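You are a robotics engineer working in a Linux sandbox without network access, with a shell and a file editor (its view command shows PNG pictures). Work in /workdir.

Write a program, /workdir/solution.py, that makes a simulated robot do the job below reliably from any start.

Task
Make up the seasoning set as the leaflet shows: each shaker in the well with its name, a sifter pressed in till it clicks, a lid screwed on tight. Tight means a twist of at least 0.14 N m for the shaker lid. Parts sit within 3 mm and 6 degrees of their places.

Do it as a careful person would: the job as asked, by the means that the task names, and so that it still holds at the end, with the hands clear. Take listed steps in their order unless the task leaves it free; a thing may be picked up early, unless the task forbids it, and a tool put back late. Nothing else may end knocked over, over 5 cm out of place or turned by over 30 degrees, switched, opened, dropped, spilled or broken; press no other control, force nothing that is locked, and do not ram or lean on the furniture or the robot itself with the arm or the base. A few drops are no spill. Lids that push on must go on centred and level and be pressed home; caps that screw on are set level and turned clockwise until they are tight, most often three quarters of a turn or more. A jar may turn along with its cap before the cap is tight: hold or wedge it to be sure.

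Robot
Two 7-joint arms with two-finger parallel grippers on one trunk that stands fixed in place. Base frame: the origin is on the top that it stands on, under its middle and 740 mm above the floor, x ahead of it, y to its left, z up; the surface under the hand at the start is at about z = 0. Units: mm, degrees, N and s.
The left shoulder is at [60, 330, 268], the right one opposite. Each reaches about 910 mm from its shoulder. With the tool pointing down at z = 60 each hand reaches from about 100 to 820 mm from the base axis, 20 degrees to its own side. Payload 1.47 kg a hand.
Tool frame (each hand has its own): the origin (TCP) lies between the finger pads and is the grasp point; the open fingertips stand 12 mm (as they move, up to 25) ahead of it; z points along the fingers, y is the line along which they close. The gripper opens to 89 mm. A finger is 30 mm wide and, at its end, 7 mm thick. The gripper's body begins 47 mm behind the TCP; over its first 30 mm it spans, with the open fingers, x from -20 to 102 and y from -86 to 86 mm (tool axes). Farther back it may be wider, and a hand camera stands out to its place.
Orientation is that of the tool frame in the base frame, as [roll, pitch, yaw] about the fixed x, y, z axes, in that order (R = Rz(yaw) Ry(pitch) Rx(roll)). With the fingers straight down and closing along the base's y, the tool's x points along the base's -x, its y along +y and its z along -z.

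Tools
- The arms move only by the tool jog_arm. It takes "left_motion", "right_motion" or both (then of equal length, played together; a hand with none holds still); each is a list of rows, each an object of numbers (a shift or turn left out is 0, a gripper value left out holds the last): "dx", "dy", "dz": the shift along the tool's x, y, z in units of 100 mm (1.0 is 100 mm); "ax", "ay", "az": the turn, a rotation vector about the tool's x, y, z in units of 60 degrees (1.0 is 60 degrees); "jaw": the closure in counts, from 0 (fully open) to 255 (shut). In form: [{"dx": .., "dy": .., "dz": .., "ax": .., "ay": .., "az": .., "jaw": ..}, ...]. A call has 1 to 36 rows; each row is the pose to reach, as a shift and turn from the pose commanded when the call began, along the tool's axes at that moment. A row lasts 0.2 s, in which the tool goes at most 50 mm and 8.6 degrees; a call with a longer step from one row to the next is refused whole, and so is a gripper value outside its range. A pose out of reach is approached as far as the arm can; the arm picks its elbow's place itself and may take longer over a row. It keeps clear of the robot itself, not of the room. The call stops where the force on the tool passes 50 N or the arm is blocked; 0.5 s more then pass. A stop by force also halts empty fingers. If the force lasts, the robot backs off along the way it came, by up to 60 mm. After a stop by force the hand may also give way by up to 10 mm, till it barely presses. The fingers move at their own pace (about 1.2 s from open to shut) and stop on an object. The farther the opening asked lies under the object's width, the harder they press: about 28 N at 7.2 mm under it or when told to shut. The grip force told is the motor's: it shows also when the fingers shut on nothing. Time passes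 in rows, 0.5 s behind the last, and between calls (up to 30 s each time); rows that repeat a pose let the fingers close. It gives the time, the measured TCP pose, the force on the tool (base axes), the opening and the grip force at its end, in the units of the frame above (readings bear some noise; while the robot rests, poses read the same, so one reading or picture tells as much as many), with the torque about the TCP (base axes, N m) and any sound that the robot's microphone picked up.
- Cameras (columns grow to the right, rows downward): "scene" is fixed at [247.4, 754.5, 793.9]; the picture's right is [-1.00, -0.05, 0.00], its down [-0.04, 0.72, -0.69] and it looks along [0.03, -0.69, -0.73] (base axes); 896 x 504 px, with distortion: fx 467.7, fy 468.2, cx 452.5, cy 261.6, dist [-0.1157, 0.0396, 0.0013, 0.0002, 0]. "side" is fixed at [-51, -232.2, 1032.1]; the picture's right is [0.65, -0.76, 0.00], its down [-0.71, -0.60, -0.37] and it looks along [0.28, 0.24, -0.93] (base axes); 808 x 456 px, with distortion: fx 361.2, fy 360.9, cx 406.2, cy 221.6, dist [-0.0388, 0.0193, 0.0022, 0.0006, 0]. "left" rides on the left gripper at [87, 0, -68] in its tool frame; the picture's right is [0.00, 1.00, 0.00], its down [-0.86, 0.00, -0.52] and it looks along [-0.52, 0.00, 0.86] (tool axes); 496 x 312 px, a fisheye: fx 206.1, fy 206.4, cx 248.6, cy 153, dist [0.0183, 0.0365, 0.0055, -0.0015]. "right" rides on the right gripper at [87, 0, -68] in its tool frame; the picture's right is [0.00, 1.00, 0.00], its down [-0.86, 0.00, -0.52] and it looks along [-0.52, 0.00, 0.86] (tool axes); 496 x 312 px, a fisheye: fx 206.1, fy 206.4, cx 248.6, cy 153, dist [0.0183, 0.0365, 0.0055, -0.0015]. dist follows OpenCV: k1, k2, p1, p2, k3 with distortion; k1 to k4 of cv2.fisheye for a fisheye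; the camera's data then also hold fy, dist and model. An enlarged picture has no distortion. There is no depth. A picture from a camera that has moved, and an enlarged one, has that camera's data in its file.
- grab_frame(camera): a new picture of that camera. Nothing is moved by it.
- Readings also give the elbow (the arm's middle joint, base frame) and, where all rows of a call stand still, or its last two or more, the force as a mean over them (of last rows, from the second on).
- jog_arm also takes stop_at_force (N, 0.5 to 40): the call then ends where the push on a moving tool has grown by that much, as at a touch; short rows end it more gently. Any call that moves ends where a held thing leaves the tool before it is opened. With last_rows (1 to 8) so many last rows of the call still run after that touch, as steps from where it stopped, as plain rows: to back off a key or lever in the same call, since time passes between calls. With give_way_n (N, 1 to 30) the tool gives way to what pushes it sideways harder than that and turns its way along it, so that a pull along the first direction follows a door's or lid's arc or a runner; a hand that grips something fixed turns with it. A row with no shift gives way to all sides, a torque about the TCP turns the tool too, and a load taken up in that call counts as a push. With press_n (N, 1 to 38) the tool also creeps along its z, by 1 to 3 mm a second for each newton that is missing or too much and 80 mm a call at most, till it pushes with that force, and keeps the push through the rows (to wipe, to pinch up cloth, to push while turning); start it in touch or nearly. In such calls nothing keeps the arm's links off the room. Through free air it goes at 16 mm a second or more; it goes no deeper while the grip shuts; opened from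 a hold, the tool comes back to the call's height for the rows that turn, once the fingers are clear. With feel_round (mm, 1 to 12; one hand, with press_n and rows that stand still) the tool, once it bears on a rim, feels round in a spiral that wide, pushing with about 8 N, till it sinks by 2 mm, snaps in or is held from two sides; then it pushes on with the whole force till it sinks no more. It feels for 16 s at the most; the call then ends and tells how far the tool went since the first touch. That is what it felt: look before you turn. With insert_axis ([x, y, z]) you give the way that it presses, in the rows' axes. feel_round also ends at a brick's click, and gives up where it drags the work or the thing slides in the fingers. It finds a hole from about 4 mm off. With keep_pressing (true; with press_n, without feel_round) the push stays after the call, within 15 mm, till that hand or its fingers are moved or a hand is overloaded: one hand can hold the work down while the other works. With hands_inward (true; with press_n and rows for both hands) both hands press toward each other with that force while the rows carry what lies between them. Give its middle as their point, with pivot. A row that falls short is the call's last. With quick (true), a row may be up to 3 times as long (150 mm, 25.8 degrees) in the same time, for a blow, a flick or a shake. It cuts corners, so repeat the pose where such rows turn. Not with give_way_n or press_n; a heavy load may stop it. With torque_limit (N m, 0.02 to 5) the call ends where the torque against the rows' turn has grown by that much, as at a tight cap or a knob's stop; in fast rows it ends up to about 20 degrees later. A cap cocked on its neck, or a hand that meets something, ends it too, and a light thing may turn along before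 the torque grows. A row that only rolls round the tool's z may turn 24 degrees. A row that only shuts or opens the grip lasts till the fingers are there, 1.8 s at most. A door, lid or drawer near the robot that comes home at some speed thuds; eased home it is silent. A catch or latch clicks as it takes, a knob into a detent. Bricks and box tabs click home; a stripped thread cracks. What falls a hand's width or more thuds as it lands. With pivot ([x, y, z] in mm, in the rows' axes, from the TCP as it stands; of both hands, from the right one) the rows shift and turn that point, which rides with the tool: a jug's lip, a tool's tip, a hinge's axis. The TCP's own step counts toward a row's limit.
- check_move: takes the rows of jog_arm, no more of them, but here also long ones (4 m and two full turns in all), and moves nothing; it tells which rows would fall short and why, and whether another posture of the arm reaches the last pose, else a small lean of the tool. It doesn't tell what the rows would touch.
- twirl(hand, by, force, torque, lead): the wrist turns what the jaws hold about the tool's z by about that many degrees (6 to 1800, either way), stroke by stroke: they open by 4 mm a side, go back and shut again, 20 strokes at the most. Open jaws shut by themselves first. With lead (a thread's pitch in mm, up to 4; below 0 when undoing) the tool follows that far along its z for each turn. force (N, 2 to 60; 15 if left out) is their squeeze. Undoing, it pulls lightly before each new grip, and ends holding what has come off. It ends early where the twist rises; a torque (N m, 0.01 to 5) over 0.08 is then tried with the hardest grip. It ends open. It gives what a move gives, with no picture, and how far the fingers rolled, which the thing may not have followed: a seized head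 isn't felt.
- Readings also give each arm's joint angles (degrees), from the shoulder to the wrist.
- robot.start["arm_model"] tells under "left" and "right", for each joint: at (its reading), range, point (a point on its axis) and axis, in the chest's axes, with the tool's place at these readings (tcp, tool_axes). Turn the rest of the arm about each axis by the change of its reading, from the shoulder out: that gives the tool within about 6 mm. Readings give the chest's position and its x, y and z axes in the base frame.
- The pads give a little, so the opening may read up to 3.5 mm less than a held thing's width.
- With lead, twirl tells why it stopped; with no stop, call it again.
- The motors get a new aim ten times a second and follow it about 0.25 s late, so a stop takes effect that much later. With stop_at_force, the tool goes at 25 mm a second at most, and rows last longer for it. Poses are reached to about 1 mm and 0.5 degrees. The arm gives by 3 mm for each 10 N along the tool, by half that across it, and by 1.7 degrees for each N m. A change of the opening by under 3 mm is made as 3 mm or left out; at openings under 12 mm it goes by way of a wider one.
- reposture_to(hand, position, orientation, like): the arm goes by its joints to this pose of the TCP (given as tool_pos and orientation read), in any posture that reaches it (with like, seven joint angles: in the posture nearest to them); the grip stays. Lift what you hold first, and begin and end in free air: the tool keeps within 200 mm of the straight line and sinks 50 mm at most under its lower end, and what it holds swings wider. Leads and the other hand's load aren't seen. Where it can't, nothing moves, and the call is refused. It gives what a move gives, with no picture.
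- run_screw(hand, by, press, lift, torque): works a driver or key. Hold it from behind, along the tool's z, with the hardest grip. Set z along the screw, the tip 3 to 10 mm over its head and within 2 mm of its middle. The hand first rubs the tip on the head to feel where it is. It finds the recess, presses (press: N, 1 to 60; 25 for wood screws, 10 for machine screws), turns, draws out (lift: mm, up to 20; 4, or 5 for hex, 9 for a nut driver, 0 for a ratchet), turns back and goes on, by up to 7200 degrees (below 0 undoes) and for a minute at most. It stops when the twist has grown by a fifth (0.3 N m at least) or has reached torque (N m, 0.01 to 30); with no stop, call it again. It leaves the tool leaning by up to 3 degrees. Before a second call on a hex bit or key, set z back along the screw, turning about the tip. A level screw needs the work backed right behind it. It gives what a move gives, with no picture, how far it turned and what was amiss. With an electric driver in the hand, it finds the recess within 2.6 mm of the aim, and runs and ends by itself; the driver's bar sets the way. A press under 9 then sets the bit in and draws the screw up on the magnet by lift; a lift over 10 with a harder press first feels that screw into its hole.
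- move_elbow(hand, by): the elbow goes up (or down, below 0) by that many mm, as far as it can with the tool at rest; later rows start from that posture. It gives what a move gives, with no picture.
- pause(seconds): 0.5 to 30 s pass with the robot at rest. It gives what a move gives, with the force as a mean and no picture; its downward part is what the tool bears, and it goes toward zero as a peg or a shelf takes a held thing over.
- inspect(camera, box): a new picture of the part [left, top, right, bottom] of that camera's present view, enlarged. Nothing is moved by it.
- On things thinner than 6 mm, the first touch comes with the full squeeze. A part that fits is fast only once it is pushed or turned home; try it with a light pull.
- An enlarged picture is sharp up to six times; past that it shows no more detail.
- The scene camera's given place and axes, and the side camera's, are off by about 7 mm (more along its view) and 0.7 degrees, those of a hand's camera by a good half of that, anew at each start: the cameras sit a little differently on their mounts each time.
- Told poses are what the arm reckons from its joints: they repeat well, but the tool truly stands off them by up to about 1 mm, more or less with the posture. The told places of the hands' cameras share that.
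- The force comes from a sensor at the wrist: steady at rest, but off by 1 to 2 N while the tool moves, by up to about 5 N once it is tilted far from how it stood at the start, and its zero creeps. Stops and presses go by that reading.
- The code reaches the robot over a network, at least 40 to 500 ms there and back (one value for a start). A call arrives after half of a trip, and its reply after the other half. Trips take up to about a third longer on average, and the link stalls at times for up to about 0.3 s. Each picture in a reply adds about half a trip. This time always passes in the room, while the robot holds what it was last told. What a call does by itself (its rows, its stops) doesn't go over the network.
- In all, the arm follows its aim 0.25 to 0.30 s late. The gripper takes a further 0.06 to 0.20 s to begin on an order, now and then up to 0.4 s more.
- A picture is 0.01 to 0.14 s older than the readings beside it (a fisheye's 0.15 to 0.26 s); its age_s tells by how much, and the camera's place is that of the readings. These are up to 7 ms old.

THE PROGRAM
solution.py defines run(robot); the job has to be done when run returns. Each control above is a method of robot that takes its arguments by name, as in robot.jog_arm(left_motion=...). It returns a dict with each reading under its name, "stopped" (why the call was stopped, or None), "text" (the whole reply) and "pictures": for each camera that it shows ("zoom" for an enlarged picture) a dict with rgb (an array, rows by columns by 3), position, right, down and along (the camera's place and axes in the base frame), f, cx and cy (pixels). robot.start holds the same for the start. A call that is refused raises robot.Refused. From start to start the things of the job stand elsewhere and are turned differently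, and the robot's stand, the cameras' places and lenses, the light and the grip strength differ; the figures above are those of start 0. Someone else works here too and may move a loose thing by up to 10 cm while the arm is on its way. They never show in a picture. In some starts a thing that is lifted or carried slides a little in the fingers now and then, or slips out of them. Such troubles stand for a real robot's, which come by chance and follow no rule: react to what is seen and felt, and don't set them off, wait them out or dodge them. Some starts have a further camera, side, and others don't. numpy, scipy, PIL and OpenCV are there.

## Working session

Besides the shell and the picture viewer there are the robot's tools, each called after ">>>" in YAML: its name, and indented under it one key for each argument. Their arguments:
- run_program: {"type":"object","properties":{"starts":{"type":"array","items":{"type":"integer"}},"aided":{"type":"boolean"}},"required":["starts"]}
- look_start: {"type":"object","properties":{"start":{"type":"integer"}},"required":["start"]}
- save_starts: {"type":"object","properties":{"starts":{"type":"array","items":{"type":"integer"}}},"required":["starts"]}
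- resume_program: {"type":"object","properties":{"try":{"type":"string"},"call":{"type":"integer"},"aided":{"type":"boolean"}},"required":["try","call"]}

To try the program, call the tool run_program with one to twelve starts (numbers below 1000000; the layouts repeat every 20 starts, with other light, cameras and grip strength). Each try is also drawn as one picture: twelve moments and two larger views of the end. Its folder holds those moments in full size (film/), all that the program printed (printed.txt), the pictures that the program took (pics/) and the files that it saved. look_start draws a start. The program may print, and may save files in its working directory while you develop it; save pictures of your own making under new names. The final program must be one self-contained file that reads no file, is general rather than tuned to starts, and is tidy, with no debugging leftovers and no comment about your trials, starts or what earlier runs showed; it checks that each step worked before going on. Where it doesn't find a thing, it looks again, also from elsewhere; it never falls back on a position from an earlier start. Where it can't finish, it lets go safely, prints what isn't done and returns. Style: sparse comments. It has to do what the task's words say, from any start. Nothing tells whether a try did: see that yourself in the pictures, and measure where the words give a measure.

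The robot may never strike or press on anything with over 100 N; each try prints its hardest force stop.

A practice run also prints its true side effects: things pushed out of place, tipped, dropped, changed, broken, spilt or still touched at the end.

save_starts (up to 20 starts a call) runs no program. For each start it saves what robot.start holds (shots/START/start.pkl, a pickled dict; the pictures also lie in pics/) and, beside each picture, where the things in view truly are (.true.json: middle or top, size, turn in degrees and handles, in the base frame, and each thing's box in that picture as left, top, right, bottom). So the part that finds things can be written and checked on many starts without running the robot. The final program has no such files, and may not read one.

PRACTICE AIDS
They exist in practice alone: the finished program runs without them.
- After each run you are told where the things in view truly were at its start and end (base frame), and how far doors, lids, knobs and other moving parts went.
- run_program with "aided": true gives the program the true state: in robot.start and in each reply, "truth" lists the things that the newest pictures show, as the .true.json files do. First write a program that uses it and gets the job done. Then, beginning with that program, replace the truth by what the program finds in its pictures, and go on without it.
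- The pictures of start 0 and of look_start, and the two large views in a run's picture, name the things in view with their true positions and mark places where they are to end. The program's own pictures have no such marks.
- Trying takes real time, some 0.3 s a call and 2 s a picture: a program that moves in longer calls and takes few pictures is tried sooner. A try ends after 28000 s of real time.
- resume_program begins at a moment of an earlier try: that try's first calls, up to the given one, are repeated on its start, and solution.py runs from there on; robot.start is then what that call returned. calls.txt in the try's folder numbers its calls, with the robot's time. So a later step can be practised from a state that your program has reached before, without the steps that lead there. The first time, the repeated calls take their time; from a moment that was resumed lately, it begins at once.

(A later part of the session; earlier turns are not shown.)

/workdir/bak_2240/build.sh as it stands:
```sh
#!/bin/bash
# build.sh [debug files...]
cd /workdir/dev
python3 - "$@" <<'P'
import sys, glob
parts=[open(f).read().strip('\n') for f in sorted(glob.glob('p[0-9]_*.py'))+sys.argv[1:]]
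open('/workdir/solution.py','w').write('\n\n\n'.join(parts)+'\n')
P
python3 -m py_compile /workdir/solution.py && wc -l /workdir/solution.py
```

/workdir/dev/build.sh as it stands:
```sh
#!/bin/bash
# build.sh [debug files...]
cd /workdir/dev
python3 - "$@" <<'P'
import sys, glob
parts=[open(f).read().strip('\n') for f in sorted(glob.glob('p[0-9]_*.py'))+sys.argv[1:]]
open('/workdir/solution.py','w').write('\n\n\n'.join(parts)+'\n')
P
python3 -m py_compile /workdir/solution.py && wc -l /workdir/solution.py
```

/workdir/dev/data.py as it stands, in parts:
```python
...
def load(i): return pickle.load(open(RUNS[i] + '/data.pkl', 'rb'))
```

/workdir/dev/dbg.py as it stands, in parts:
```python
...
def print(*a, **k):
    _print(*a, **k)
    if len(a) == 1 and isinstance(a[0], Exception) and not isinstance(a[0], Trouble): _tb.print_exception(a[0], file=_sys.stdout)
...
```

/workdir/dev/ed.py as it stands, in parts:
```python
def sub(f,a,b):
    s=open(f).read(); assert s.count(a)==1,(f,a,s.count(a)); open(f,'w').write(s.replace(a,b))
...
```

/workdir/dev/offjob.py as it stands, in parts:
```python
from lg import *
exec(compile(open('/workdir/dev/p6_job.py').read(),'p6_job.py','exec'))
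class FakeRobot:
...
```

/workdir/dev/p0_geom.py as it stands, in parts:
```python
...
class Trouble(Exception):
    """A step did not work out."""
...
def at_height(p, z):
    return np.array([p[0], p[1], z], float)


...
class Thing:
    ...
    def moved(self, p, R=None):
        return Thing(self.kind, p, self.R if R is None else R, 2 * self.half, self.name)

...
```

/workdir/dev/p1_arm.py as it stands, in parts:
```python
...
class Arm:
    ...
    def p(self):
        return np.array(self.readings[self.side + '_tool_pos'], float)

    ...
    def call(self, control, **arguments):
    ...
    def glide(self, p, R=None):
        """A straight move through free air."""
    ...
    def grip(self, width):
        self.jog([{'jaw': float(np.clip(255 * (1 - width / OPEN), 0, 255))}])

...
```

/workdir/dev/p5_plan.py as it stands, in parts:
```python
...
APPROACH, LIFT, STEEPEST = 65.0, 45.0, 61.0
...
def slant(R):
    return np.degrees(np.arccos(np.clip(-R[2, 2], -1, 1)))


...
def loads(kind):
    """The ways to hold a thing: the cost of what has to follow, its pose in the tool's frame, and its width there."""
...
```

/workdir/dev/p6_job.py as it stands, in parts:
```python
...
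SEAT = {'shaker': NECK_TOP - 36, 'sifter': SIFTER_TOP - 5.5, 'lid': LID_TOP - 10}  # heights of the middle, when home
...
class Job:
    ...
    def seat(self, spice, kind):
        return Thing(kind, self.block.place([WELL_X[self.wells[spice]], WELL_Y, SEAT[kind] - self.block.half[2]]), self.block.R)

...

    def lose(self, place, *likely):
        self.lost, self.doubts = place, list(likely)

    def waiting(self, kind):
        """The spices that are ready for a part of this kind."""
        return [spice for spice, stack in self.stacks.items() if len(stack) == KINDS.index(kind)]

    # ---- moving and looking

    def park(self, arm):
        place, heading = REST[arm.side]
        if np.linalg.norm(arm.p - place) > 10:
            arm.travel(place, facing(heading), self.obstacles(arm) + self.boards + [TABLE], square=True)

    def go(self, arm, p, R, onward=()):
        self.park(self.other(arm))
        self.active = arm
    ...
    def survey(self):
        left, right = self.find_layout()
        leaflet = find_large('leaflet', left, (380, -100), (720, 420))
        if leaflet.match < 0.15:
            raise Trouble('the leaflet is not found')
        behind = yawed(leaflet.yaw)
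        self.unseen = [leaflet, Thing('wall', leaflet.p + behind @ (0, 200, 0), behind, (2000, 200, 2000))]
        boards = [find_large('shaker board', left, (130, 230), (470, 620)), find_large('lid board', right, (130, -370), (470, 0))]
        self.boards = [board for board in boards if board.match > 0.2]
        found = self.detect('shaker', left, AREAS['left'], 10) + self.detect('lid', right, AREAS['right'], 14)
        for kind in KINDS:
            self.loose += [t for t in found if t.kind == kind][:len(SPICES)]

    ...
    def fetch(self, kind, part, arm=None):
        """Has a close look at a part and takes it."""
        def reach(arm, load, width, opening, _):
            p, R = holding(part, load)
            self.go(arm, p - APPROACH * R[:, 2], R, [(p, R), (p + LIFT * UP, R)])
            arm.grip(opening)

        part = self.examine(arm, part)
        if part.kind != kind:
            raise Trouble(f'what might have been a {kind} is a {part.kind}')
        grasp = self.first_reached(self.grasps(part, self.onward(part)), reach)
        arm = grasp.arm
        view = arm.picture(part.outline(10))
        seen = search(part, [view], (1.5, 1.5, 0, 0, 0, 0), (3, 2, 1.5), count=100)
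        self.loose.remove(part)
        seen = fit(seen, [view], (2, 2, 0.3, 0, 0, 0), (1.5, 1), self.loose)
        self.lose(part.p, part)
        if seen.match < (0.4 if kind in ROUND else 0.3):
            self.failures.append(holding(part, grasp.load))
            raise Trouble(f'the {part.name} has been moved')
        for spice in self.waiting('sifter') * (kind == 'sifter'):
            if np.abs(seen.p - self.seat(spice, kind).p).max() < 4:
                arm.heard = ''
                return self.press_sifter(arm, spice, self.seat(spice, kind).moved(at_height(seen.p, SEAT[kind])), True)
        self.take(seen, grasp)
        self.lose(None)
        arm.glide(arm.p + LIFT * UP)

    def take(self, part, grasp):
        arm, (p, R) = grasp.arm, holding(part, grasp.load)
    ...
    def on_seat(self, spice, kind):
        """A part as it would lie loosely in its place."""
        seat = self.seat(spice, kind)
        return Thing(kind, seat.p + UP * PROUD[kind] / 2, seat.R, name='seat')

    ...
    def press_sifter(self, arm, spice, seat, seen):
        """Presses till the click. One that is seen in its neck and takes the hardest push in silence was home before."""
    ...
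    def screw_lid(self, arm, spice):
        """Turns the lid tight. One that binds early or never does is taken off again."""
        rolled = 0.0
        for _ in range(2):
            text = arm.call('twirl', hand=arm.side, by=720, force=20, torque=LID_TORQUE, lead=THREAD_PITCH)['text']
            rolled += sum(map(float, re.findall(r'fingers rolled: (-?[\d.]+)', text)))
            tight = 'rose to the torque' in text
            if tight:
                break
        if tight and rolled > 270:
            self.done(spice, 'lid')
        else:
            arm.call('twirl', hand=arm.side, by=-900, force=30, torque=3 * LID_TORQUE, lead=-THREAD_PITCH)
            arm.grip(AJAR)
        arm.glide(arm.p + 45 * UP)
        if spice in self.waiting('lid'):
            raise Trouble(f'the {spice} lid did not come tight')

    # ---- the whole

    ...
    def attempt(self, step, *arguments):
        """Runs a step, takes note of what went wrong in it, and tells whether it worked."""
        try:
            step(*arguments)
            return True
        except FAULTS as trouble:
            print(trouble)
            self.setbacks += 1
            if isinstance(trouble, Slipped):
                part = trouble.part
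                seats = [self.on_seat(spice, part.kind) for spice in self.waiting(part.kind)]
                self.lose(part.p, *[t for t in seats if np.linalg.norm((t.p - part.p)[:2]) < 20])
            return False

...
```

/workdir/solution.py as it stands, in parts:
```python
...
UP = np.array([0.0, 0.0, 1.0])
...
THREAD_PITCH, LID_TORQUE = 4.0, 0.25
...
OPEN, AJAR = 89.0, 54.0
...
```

```bash
cd /workdir/dev; mkdir -p ../bak_0300 && cp p*.py ../bak_0300/; cat ed.py; python3 - <<'E'
from ed import *
sub('p6_job.py',"self.boards = [board for board in boards if board.match > 0.2]","self.boards = [board for board in boards if board.score > 0.6]")
sub('p6_job.py',"""        self.take(seen, grasp)
        self.lose(None)
""","""        self.take(seen, grasp)
        if kind == 'lid' and not slant(grasp.load.R) and self.seat_under(seen, 6):
            self.unscrew(arm)
        self.lose(None)
""")
sub('p6_job.py',"""        for spice in self.waiting('sifter') * (kind == 'sifter'):
            if np.abs(seen.p - self.seat(spice, kind).p).max() < 4:
                arm.heard = ''
                return self.press_sifter(arm, spice, self.seat(spice, kind).moved(at_height(seen.p, SEAT[kind])), True)
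""","""        if kind == 'sifter' and (spice := self.seat_under(seen, 4)) and seen.p[2] < SEAT[kind] + 4:
            arm.heard = ''
            return self.press_sifter(arm, spice, self.seat(spice, kind).moved(at_height(seen.p, SEAT[kind])), True)
""")
sub('p6_job.py',"""    # ---- moving and looking
""","""    def seat_under(self, part, slack):
        \"\"\"The spice whose free seat lies under a part, if any.\"\"\"
        return next((spice for spice in self.waiting(part.kind)
                     if np.linalg.norm((part.p - self.seat(spice, part.kind).p)[:2]) < slack), None)

    # ---- moving and looking
""")
sub('p6_job.py',"""                seats = [self.on_seat(spice, part.kind) for spice in self.waiting(part.kind)]
                self.lose(part.p, *[t for t in seats if np.linalg.norm((t.p - part.p)[:2]) < 20])
""","""                spice = self.seat_under(part, 20)
                self.lose(part.p, *[self.on_seat(spice, part.kind)] if spice else ())
""")
sub('p6_job.py',"""        else:
            arm.call('twirl', hand=arm.side, by=-900, force=30, torque=3 * LID_TORQUE, lead=-THREAD_PITCH)
            arm.grip(AJAR)
        arm.glide(arm.p + 45 * UP)
        if spice in self.waiting('lid'):
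            raise Trouble(f'the {spice} lid did not come tight')
""","""        else:
            self.unscrew(arm)
        arm.glide(arm.p + LIFT * UP)
        if spice in self.waiting('lid'):
            raise Trouble(f'the {spice} lid did not come tight')

    def unscrew(self, arm):
        \"\"\"Turns a lid off its thread and keeps it in the fingers.\"\"\"
        arm.load = None
        text = arm.call('twirl', hand=arm.side, by=-900, force=30, torque=3 * LID_TORQUE, lead=-THREAD_PITCH)['text']
        if 'still held' not in text:
            arm.grip(AJAR)
            arm.glide(arm.p + LIFT * UP)
            raise Trouble('a lid did not come off')
        straight = loads('lid')[0][1]
        arm.load, arm.gripped = straight.moved(straight.p), arm.width
        self.lose(None)
""")
E
./build.sh; grep -n "straight" p*.py | head -20
```

```text
def sub(f,a,b):
    s=open(f).read(); assert s.count(a)==1,(f,a,s.count(a)); open(f,'w').write(s.replace(a,b))
def redef(f,name,text,indent=''):
    """replace a def (up to the next def/class/comment block at the same or lower indent)"""
    import re
    L=open(f).read().split('\n')
    i=[k for k,l in enumerate(L) if l.startswith(indent+'def '+name+'(')]; assert len(i)==1,(name,i)
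    i=i[0]; j=i+1
    while j<len(L) and (not L[j].strip() or L[j].startswith(indent+' ')): j+=1
    while not L[j-1].strip(): j-=1
    L[i:j]=text.strip('\n').split('\n') if text else []
    open(f,'w').write('\n'.join(L))
1714 /workdir/solution.py
p1_arm.py:174:        """A straight move through free air."""
p1_arm.py:185:        """A slow straight move that ends at a touch; tells whether it did."""
p3_fit.py:8:def straight(a, b, out, face, key, room, step, exact=True):
p3_fit.py:31:        sides.append(straight(turn @ (a, corner - b, z) + (x, y, 0), turn @ (a, b - corner, z) + (x, y, 0),
p3_fit.py:45:    face = [straight((x, -15, z), (x, 15, z), out * UP, front, PALE, room, 4.5)
p3_fit.py:48:        face += [straight((21.3, 16.05 * s, -1), (21.3, 16.05 * s, 9), s * side, front, PALE, 2, 3.4),
p3_fit.py:49:                 straight((20.5, 20 * s, -28), (20.5, 20 * s, 14), -s * side, front, PALE, 6, 8, False),
p3_fit.py:50:                 straight((0, 16.5 * s, 26), (0, 16.5 * s, 35), s * side, front, GREY, 6, 4, False)]
p3_fit.py:51:    face.append(straight((20, -17, 22), (20, 17, 22), front, UP, GREY, 6, 5, False))
p3_fit.py:66:    'leaflet': np.concatenate([straight((-205, -2, -148.5), (205, -2, -148.5), -UP, (0, -1, 0), GREY, 16, 8)] + [
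p3_fit.py:67:        straight((210 * s, -2, -145), (210 * s, -2, 30), (s, 0, 0), (0, -1, 0), GREY, 16, 8) for s in (-1, 1)]),
p6_job.py:454:        straight = loads('lid')[0][1]
p6_job.py:455:        arm.load, arm.gripped = straight.moved(straight.p), arm.width
```

```bash
cd /workdir/dev; python3 - <<'E'
from ed import *
sub('p6_job.py',"""        straight = loads('lid')[0][1]
        arm.load, arm.gripped = straight.moved(straight.p), arm.width
""","""        _, load, _ = loads('lid')[0]
        arm.load, arm.gripped = load.moved(load.p), arm.width
""")
sub('p6_job.py',"not slant(grasp.load.R) and","slant(grasp.load.R) < 1 and")
E
cat > x_lid.py <<'E'


# ======== lid tests
_S = dict(undo=False, left=0)
_call1 = Arm.call
def _call2(self, control, **a):
    r = _call1(self, control, **a)
    if control == 'twirl': print('TWIRL', a['by'], self.p, self.width, r['text'][-160:].replace('\n', ' | '))
    if control == 'twirl' and not _S['undo']:
        _S['undo'] = True; r = dict(r); r['text'] = r['text'].replace('fingers rolled', 'x')
    return r
Arm.call = _call2
_screw = Job.screw_lid
def _scr(job, arm, spice):
    n = len(job.waiting('lid'))
    if n == 3 and _S['left'] == 0 or n == 2 and _S['left'] == 1:
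        _S['left'] += 1
        if n == 2: arm.call('twirl', hand=arm.side, by=300, force=20, torque=LID_TORQUE, lead=THREAD_PITCH)
        arm.grip(AJAR); arm.glide(arm.p + LIFT * UP); raise Trouble('TEST left on the seat')
    return _screw(job, arm, spice)
Job.screw_lid = _scr
E
./build.sh dbg.py x_lid.py
```

```text
1816 /workdir/solution.py
```

>>> run_program:
  starts: [265,269,274,275]
  aided: true

```text
start 265: the program ran to its end; ended at 1755 s after 922 calls; force stops 0; side effects: none; picture: runs/026_start265/film.png
truly, at the start (base frame, mm): seasoning block middle [323.0, 192.0, 15.0], turned -92.0 degrees; garlic shaker middle [367.0, 576.0, 46.0], turned 110.0 degrees; paprika shaker middle [284.0, 526.0, 46.0], turned 76.0 degrees; basil shaker middle [363.0, 438.0, 46.0], turned -89.0 degrees; pepper shaker middle [294.0, 459.0, 46.0], turned 118.0 degrees; sifter middle [218.0, 73.0, 6.0], turned -38.0 degrees; sifter middle [114.0, -216.0, 6.0], turned -176.0 degrees; sifter middle [427.0, -169.0, 16.0], turned -169.0 degrees; sifter middle [325.0, -33.0, 16.0], turned -71.0 degrees; shaker lid middle [257.0, -156.0, 20.0], turned -89.0 degrees; shaker lid middle [319.0, -218.0, 20.0], turned 161.0 degrees; shaker lid middle [430.0, 0.0, 16.0], turned 170.0 degrees; shaker lid middle [397.0, -115.0, 20.0], turned 90.0 degrees; shaker board middle [319.0, 486.0, 5.0], turned -92.0 degrees; lid board middle [325.0, -115.0, 5.0], turned -90.0 degrees
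truly, at the end (base frame, mm): seasoning block middle [323.0, 192.0, 15.0], turned -92.0 degrees; garlic shaker middle [339.0, 305.0, 46.0], turned 88.0 degrees; paprika shaker middle [336.0, 230.0, 46.0], turned -1.0 degrees; basil shaker middle [334.0, 154.0, 46.0], turned -93.0 degrees; pepper shaker middle [331.0, 79.0, 46.0], turned -91.0 degrees; sifter middle [336.0, 230.0, 81.0], turned -165.0 degrees; sifter middle [331.0, 79.0, 81.0], turned -107.0 degrees; sifter middle [334.0, 154.0, 81.0], turned -50.0 degrees; sifter middle [339.0, 305.0, 81.0], turned -47.0 degrees; shaker lid middle [336.0, 230.0, 80.0], turned 103.0 degrees; shaker lid middle [334.0, 154.0, 80.0], turned 17.0 degrees; shaker lid middle [331.0, 79.0, 80.0], turned 10.0 degrees; shaker lid middle [339.0, 305.0, 80.0], turned -172.0 degrees; shaker board middle [319.0, 486.0, 5.0], turned -92.0 degrees; basil plant middle [625.0, -411.0, 125.0], turned -90.0 degrees; lid board middle [325.0, -115.0, 5.0], turned -90.0 degrees
m0.73 load [-0.1 -0.  18.5] lean [0. 0.]
   #846 fetch/unscrew twirl [333.7 153.3 110.6] w 41.3 it has come off its thread and is still held ['fingers rolled: -310.0', 'strokes: 2']
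TWIRL -900 [333.7 153.3 110.6] 41.3 , 268.1] | chest axes: [[1.0, 0.0, 0.0], [0.0, 1.0, 0.0], [0.0, 0.0, 1.0]] | fingers rolled: -310.0 | strokes: 2 | stopped: it has come off its thread and is still held
#851 t1565 cpu0.7 gauge_load: load [ 1.3  0.7 19.2] lean [-0.1 -0.1] | truth shaker lid d=[ 0.2 -0.3  0.6] tilt 0 yaw -162.0
#852 t1565 cpu0.1 gauge_seat: basil [333.8 153.9  80. ] head -2
   felt down to [333.8 154.   86.4] short of goal [-0.1  0.2  9.4] F [-0.7, -0.7, 0.5]  | truth shaker lid d=[-0.2 -1.   0.4] tilt 0 yaw -162.0
   #857 insert/_scr/screw_lid twirl [334.1 154.3 100.7] w 61.9 the twist at the wrist rose to the torque asked for ['fingers rolled: 558.0', 'strokes: 5']
TWIRL 720 [334.1 154.3 100.7] 61.9 1] | chest axes: [[1.0, 0.0, 0.0], [0.0, 1.0, 0.0], [0.0, 0.0, 1.0]] | fingers rolled: 558.0 | strokes: 5 | stopped: the twist at the wrist rose to the torque asked for
#857 t1615 cpu0.0 done: basil lid
#865 t1625 cpu1.7 examine: left lid [379.5 -59.   31. ] tilt 89.9 yaw 91.2 s1.19 m0.81 | truth shaker lid d=[-0.5 -1.   0. ] tilt 90 yaw -90.0
#874 t1642 cpu0.0 take: left p [366.8 -62.4  46.4] head 178 slant 31 w 42.0 seen m0.52 load [-2.6  0.  19.5] lean [ 0. 60.]
#883 t1659 cpu1.1 put_down: lid [365.5 -60.4  20.1] tilt 0.0 yaw 60.0 s0.00 m0.00 slant 53
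#892 t1674 cpu6.7 examine: left lid [366.5 -60.1  20.2] tilt 0.0 yaw 7.2 s0.00 m0.78 | truth shaker lid d=[-0.5 -1.1  0.2] tilt 0 yaw -176.0
#899 t1687 cpu0.0 take: left p [367.6 -59.8  39.1] head -8 slant 0 w 41.3 seen m0.48 load [ 0.3  0.  18.5] lean [0. 0.]
#905 t1693 cpu0.8 gauge_load: load [-1.2  0.6 18.9] lean [ 0.2 -0.1] | truth shaker lid d=[-0.3 -1.   0.4] tilt 0 yaw -171.0
#906 t1693 cpu0.1 gauge_seat: pepper [332.1  78.9  80. ] head -2
   felt down to [332.1  78.7  86.4] short of goal [ 0.  -0.2  9.4] F [-1.0, -0.6, 0.1]  | truth shaker lid d=[ 0.1 -0.3  0.4] tilt 0 yaw -170.0
   #916 insert/_scr/screw_lid twirl [331.   79.4 100.2] w 60.9 the twist at the wrist rose to the torque asked for ['fingers rolled: 511.0', 'strokes: 5']
TWIRL 720 [331.   79.4 100.2] 60.9 1] | chest axes: [[1.0, 0.0, 0.0], [0.0, 1.0, 0.0], [0.0, 0.0, 1.0]] | fingers rolled: 511.0 | strokes: 5 | stopped: the twist at the wrist rose to the torque asked for
#916 t1747 cpu0.0 done: pepper lid
calls 922 pictures 135 real 954 cpu 167

start 269: the program ran to its end; ended at 3254 s after 1039 calls; force stops 0; side effects: none; picture: runs/026_start269/film.png
truly, at the start (base frame, mm): seasoning block middle [264.0, 136.0, 15.0], turned -91.0 degrees; garlic shaker middle [344.0, 507.0, 46.0], turned -115.0 degrees; paprika shaker middle [208.0, 462.0, 46.0], turned 156.0 degrees; basil shaker middle [339.0, 370.0, 46.0], turned -124.0 degrees; pepper shaker middle [248.0, 360.0, 46.0], turned 162.0 degrees; sifter middle [203.0, -93.0, 16.0], turned 90.0 degrees; sifter middle [214.0, -202.0, 16.0], turned -141.0 degrees; sifter middle [336.0, -227.0, 16.0], turned -82.0 degrees; sifter middle [359.0, -152.0, 16.0], turned 94.0 degrees; shaker lid middle [161.0,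 -273.0, 15.0], turned -130.0 degrees; shaker lid middle [248.0, -273.0, 20.0], turned 69.0 degrees; shaker lid middle [342.0, -70.0, 20.0], turned -46.0 degrees; shaker lid middle [346.0, -285.0, 17.0], turned 91.0 degrees; seasoning set leaflet middle [510.0, 203.0, 133.0], turned -85.0 degrees; lid board middle [275.0, -165.0, 5.0], turned -90.0 degrees; basil plant middle [575.0, -461.0, 125.0], turned -90.0 degrees
truly, at the end (base frame, mm): seasoning block middle [262.0, 136.0, 15.0], turned -89.0 degrees; garlic shaker middle [272.0, 248.0, 46.0], turned -89.0 degrees; paprika shaker middle [273.0, 174.0, 46.0], turned -178.0 degrees; basil shaker middle [275.0, 99.0, 46.0], turned 2.0 degrees; pepper shaker middle [277.0, 24.0, 46.0], turned 180.0 degrees; sifter middle [272.0, 248.0, 81.0], turned -14.0 degrees; sifter middle [277.0, 24.0, 81.0], turned -179.0 degrees; sifter middle [275.0, 99.0, 81.0], turned 17.0 degrees; sifter middle [273.0, 174.0, 81.0], turned -40.0 degrees; shaker lid middle [277.0, 24.0, 80.0], turned -69.0 degrees; shaker lid middle [275.0, 99.0, 80.0], turned 163.0 degrees; shaker lid middle [272.0, 248.0, 80.0], turned 133.0 degrees; shaker lid middle [273.0, 174.0, 80.0], turned -104.0 degrees; basil plant middle [575.0, -461.0, 125.0], turned -90.0 degrees; shaker board middle [267.0, 437.0, 5.0], turned -89.0 degrees; lid board middle [275.0, -165.0, 5.0], turned -90.0 degrees
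. 0.]
   #963 fetch/unscrew twirl [274.5  98.4 110.1] w 41.6 it has come off its thread and is still held ['fingers rolled: -320.0', 'strokes: 3']
TWIRL -900 [274.5  98.4 110.1] 41.6 , 267.9] | chest axes: [[1.0, 0.0, 0.0], [0.0, 1.0, 0.0], [0.0, 0.0, 1.0]] | fingers rolled: -320.0 | strokes: 3 | stopped: it has come off its thread and is still held
#967 t3040 cpu0.5 gauge_load: load [ 0.6  1.6 19.3] lean [-0.3  0.3] | truth shaker lid d=[-0.3  2.   0.3] tilt 1 yaw -14.0
#968 t3040 cpu0.1 gauge_seat: basil [274.9 100.4  80. ] head 179
   felt down to [274.7 100.2  86.3] short of goal [-0.1 -0.1  9.3] F [-0.4, -0.7, -0.2]  | truth shaker lid d=[-0.3  1.2  0.3] tilt 0 yaw -14.0
   #976 insert/_scr/screw_lid twirl [274.9  99.1 100. ] w 60.7 the twist at the wrist rose to the torque asked for ['fingers rolled: 536.0', 'strokes: 5']
TWIRL 720 [274.9  99.1 100. ] 60.7 9] | chest axes: [[1.0, 0.0, 0.0], [0.0, 1.0, 0.0], [0.0, 0.0, 1.0]] | fingers rolled: 536.0 | strokes: 5 | stopped: the twist at the wrist rose to the torque asked for
#976 t3095 cpu0.0 done: basil lid
#987 t3114 cpu1.8 examine: right lid [ 160.9 -271.8   15.9] tilt 17.3 yaw -138.1 s1.18 m0.88 | truth shaker lid d=[-0.1  1.2  0.9] tilt 17 yaw -130.0
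#996 t3134 cpu0.0 take: right p [ 166.6 -270.5   35.2] head 28 slant 23 w 41.2 seen m0.88 load [ 2.3 -0.  20.1] lean [  0. -40.]
#1004 t3150 cpu0.5 put_down: lid [ 319.8 -180.1   20. ] tilt 0.0 yaw -135.0 s0.00 m0.00 slant 35
#1011 t3161 cpu1.1 examine: right lid [ 319.4 -179.    20.6] tilt 0.0 yaw -139.6 s0.00 m0.89 | truth shaker lid d=[-0.6  2.   0.6] tilt 0 yaw -132.0
#1019 t3178 cpu0.0 take: right p [ 319.3 -178.7   39.1] head -65 slant 0 w 41.6 seen m0.95 load [ 0.1  0.  18.8] lean [0. 0.]
#1025 t3190 cpu0.7 gauge_load: load [ 1.5  1.8 18.7] lean [-0.2 -0.1] | truth shaker lid d=[-0.2  1.5  0.7] tilt 0 yaw 112.0
#1026 t3190 cpu0.1 gauge_seat: pepper [276.2  24.9  80. ] head 179
   felt down to [276.5  25.1  86.5] short of goal [0.2 0.3 9.5] F [-0.8, -0.7, -1.0]  | truth shaker lid d=[-0.5  2.1  0.5] tilt 0 yaw 111.0
   #1034 insert/_scr/screw_lid twirl [276.3  24.3  99.8] w 62.0 the twist at the wrist rose to the torque asked for ['fingers rolled: 536.0', 'strokes: 5']
TWIRL 720 [276.3  24.3  99.8] 62.0 9] | chest axes: [[1.0, 0.0, 0.0], [0.0, 1.0, 0.0], [0.0, 0.0, 1.0]] | fingers rolled: 536.0 | strokes: 5 | stopped: the twist at the wrist rose to the torque asked for
#1034 t3246 cpu0.0 done: pepper lid
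calls 1039 pictures 162 real 1551 cpu 148

start 274: the program ran to its end; ended at 3905 s after 1490 calls; force stops 0; side effects: none; picture: runs/026_start274/film.png
truly, at the start (base frame, mm): seasoning block middle [312.0, 105.0, 15.0], turned -84.0 degrees; garlic shaker middle [388.0, 464.0, 46.0], turned -91.0 degrees; paprika shaker middle [281.0, 423.0, 46.0], turned 113.0 degrees; basil shaker middle [424.0, 389.0, 43.0], turned -44.0 degrees; pepper shaker middle [268.0, 358.0, 46.0], turned -92.0 degrees; sifter middle [253.0, -143.0, 16.0], turned 90.0 degrees; sifter middle [253.0, -215.0, 16.0], turned 90.0 degrees; sifter middle [367.0, -212.0, 16.0], turned -143.0 degrees; sifter middle [289.0, -288.0, 16.0], turned -93.0 degrees; shaker lid middle [228.0, -294.0, 20.0], turned 30.0 degrees; shaker lid middle [434.0, -209.0, 20.0], turned -61.0 degrees; shaker lid middle [313.0, -119.0, 20.0], turned 96.0 degrees; shaker lid middle [420.0, -330.0, 17.0], turned -146.0 degrees; seasoning set leaflet middle [564.0, 96.0, 133.0], turned -89.0 degrees; lid board middle [325.0, -215.0, 5.0], turned -90.0 degrees; shaker board middle [313.0, 405.0, 5.0], turned -88.0 degrees
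truly, at the end (base frame, mm): seasoning block middle [312.0, 104.0, 15.0], turned -81.0 degrees; garlic shaker middle [303.0, 219.0, 49.0], turned 99.0 degrees; paprika shaker middle [358.0, 345.0, 31.0], turned 164.0 degrees; basil shaker middle [329.0, 69.0, 46.0], turned -81.0 degrees; pepper shaker middle [341.0, -5.0, 46.0], turned 99.0 degrees; sifter middle [299.0, 222.0, 83.0], turned -111.0 degrees; sifter middle [341.0, -5.0, 81.0], turned 158.0 degrees; sifter middle [367.0, 378.0, 31.0], turned 164.0 degrees; sifter middle [329.0, 69.0, 81.0], turned 114.0 degrees; shaker lid middle [329.0, 69.0, 80.0], turned -130.0 degrees; shaker lid middle [368.0, 382.0, 31.0], turned 164.0 degrees; shaker lid middle [299.0, 222.0, 83.0], turned -70.0 degrees; shaker lid middle [341.0, -5.0, 80.0], turned 124.0 degrees; lid board middle [325.0, -215.0, 5.0], turned -90.0 degrees; shaker board middle [313.0, 405.0, 5.0], turned -88.0 degrees; basil plant middle [625.0, -511.0, 125.0], turned -90.0 degrees
 lid is not where it was thought to be
#1361 t3644 cpu10.2 seek: lid swept False
  lid [318.5 375.4  32.5] tilt 103.3 yaw -12.2 s0.51 m0.30 | truth shaker lid d=[-20.5 -22.6   1.5] tilt 90 yaw 138.0
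#1368 t3663 cpu1.6 examine: left lid [316.8 370.3  31.1] tilt 146.3 yaw -110.7 s0.77 m0.50 | truth shaker lid d=[-22.2 -27.7   0.1] tilt 90 yaw 138.0
#1376 t3678 cpu0.0 take: left p [324.9 379.2  45.6] head 34 slant 21 w 42.5 seen m0.43 load [-2.1 -0.  16.4] lean [ -0. 125.]
#1383 t3693 cpu0.8 put_down: lid [364.6 375.1  31. ] tilt 90.0 yaw 180.0 s0.00 m0.00 slant 35
the lid is not where it was thought to be
#1397 t3713 cpu7.3 seek: lid swept False
  lid [356.7 510.9  24.7] tilt 85.8 yaw -133.9 s0.75 m0.67 | truth shaker lid d=[ -7.3 202.9  -6.3] tilt 90 yaw 0.0
  lid [396.5 354.2  33.6] tilt 35.2 yaw -169.8 s0.46 m0.32 | truth shaker lid d=[32.5 46.2  2.6] tilt 90 yaw 0.0
  lid [364.2 306.3  29.8] tilt 118.7 yaw 40.1 s0.46 m0.32 | truth shaker lid d=[ 0.2 -1.7 -1.2] tilt 90 yaw 0.0
the lid is not where it was thought to be
the lid is not where it was thought to be
#1421 t3760 cpu1.8 examine: left lid [367.2 320.   22.9] tilt 144.2 yaw -62.9 s0.80 m0.54 | truth shaker lid d=[ 3.2 12.  -8.1] tilt 90 yaw 0.0
#1428 t3774 cpu0.0 take: left p [365.9 317.3  43.4] head 83 slant 14 w 42.5 seen m0.69 load [ 2.7 -0.  20.6] lean [ -0. 130.]
#1437 t3791 cpu0.6 put_down: lid [365.4 359.5  31. ] tilt 90.0 yaw 30.0 s0.00 m0.00 slant 40
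the lid is not where it was thought to be
#1452 t3819 cpu6.0 seek: lid swept False
  lid [352.9 396.8  32.7] tilt 149.7 yaw -91.9 s0.31 m0.31 | truth shaker lid d=[-1.1 14.8  1.7] tilt 90 yaw 2.0
  lid [331.4 423.9  31.1] tilt 106.8 yaw -19.1 s0.28 m0.29 | truth shaker lid d=[-22.6  41.9   0.1] tilt 90 yaw 2.0
#1458 t3833 cpu1.1 examine: left lid [358.5 400.3  33.7] tilt 143.3 yaw -91.4 s0.76 m0.51 | truth shaker lid d=[ 4.5 18.3  2.7] tilt 90 yaw 2.0
#1466 t3850 cpu0.0 take: left p [356.4 411.   48.9] head 93 slant 15 w 43.6 seen m0.58 load [-2.3  0.  16.2] lean [ -0. 130.]
#1473 t3865 cpu0.7 put_down: lid [365.1 405.6  31. ] tilt 90.0 yaw 90.0 s0.00 m0.00 slant 40
the lid is not where it was thought to be
#1488 t3893 cpu7.0 seek: lid swept False
  lid [346.  321.4  34.3] tilt 141.2 yaw 126.6 s0.57 m0.30 | truth shaker lid d=[-22.  -60.6   3.3] tilt 90 yaw 164.0
  lid [352.1 356.7  31.7] tilt 98.1 yaw 66.6 s0.07 m0.32 | truth shaker lid d=[-15.9 -25.3   0.7] tilt 90 yaw 164.0
not done: the paprika lid
calls 1490 pictures 261 real 1952 cpu 308

start 275: the program ran to its end; ended at 2535 s after 1065 calls; force stops 0; side effects: none; picture: runs/026_start275/film.png
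truly, at the start (base frame, mm): seasoning block middle [305.0, 90.0, 15.0], turned -90.0 degrees; garlic shaker middle [429.0, 268.0, 21.0], turned -55.0 degrees; paprika shaker middle [254.0, 418.0, 46.0], turned -115.0 degrees; basil shaker middle [317.0, 333.0, 46.0], turned 79.0 degrees; pepper shaker middle [249.0, 528.0, 21.0], turned 97.0 degrees; sifter middle [253.0, -143.0, 16.0], turned 90.0 degrees; sifter middle [265.0, -249.0, 16.0], turned 94.0 degrees; sifter middle [306.0, -171.0, 16.0], turned 180.0 degrees; sifter middle [428.0, -302.0, 16.0], turned -18.0 degrees; shaker lid middle [199.0, -311.0, 15.0], turned 53.0 degrees; shaker lid middle [325.0, -319.0, 20.0], turned 147.0 degrees; shaker lid middle [403.0, -96.0, 17.0], turned 24.0 degrees; shaker lid middle [444.0, -191.0, 17.0], turned 67.0 degrees; lid board middle [325.0, -215.0, 5.0], turned -90.0 degrees; basil plant middle [625.0, -511.0, 125.0], turned -90.0 degrees; seasoning set leaflet middle [582.0, 120.0, 133.0], turned -91.0 degrees
truly, at the end (base frame, mm): seasoning block middle [305.0, 90.0, 15.0], turned -89.0 degrees; garlic shaker middle [314.0, 203.0, 46.0], turned -179.0 degrees; paprika shaker middle [316.0, 128.0, 46.0], turned 0.0 degrees; basil shaker middle [318.0, 53.0, 46.0], turned 2.0 degrees; pepper shaker middle [319.0, -22.0, 46.0], turned -177.0 degrees; sifter middle [314.0, 203.0, 81.0], turned 91.0 degrees; sifter middle [319.0, -22.0, 81.0], turned 33.0 degrees; sifter middle [318.0, 53.0, 81.0], turned -27.0 degrees; sifter middle [316.0, 128.0, 81.0], turned 45.0 degrees; shaker lid middle [319.0, -22.0, 80.0], turned 129.0 degrees; shaker lid middle [318.0, 53.0, 80.0], turned -169.0 degrees; shaker lid middle [314.0, 203.0, 80.0], turned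 43.0 degrees; shaker lid middle [316.0, 128.0, 80.0], turned 106.0 degrees; lid board middle [325.0, -215.0, 5.0], turned -90.0 degrees; shaker board middle [305.0, 394.0, 5.0], turned -81.0 degrees; basil plant middle [625.0, -511.0, 125.0], turned -90.0 degrees
 0.4  0.  19. ] lean [0. 0.]
   #982 fetch/unscrew twirl [317.7  52.2 112.1] w 40.8 it has come off its thread and is still held ['fingers rolled: -460.0', 'strokes: 3']
TWIRL -900 [317.7  52.2 112.1] 40.8 , 268.1] | chest axes: [[1.0, 0.0, 0.0], [0.0, 1.0, 0.0], [0.0, 0.0, 1.0]] | fingers rolled: -460.0 | strokes: 3 | stopped: it has come off its thread and is still held
#987 t2343 cpu0.4 gauge_load: load [-0.6 -0.9 20.2] lean [ 0.6 -0.1] | truth shaker lid d=[-0.9 -0.1 -0.3] tilt 1 yaw 13.0
#988 t2343 cpu0.1 gauge_seat: basil [317.1  53.   80. ] head 0
   felt down to [317.2  53.2  85.9] short of goal [0.  0.2 8.9] F [0.7, 0.6, 0.4]  | truth shaker lid d=[-0.8  0.2 -0.1] tilt 0 yaw 13.0
   #999 insert/_scr/screw_lid twirl [318.4  52.7 101.2] w 60.9 the twist at the wrist rose to the torque asked for ['fingers rolled: 510.0', 'strokes: 5']
TWIRL 720 [318.4  52.7 101.2] 60.9 1] | chest axes: [[1.0, 0.0, 0.0], [0.0, 1.0, 0.0], [0.0, 0.0, 1.0]] | fingers rolled: 510.0 | strokes: 5 | stopped: the twist at the wrist rose to the torque asked for
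#999 t2396 cpu0.0 done: basil lid
#1014 t2418 cpu1.9 examine: right lid [ 200.  -312.3   15.8] tilt 16.0 yaw 163.6 s1.11 m0.85 | truth shaker lid d=[ 1.  -1.3  0.8] tilt 16 yaw 53.0
#1022 t2433 cpu0.0 take: right p [ 206. -312.   35.] head 0 slant 24 w 41.7 seen m0.87 load [ 2.5  0.  20. ] lean [  0. -40.]
#1030 t2446 cpu0.5 put_down: lid [ 349.7 -240.4   20. ] tilt 0.0 yaw 165.0 s0.00 m0.00 slant 35
#1037 t2454 cpu1.4 examine: right lid [ 349.4 -241.1   20.4] tilt 0.0 yaw 164.8 s0.00 m0.93 | truth shaker lid d=[ 1.4 -0.1  0.4] tilt 0 yaw 52.0
#1044 t2466 cpu0.0 take: right p [ 349.5 -241.    38.4] head -75 slant 0 w 41.7 seen m0.95 load [ 0.3  0.  18.1] lean [0. 0.]
#1050 t2476 cpu0.5 gauge_load: load [-2.6 -0.2 18.4] lean [ 0. -0.] | truth shaker lid d=[ 1.4 -0.5  0.7] tilt 0 yaw -53.0
#1051 t2476 cpu0.1 gauge_seat: pepper [321.1 -22.8  80. ] head 180
   felt down to [321.  -22.8  86. ] short of goal [-0.1 -0.1  9. ] F [-0.5, 0.0, 0.6]  | truth shaker lid d=[2.  0.2 0. ] tilt 0 yaw -53.0
   #1060 insert/_scr/screw_lid twirl [319.8 -21.6  98.5] w 62.1 the twist at the wrist rose to the torque asked for ['fingers rolled: 549.0', 'strokes: 5']
TWIRL 720 [319.8 -21.6  98.5] 62.1 1] | chest axes: [[1.0, 0.0, 0.0], [0.0, 1.0, 0.0], [0.0, 0.0, 1.0]] | fingers rolled: 549.0 | strokes: 5 | stopped: the twist at the wrist rose to the torque asked for
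#1060 t2528 cpu0.0 done: pepper lid
calls 1065 pictures 198 real 1322 cpu 178
```

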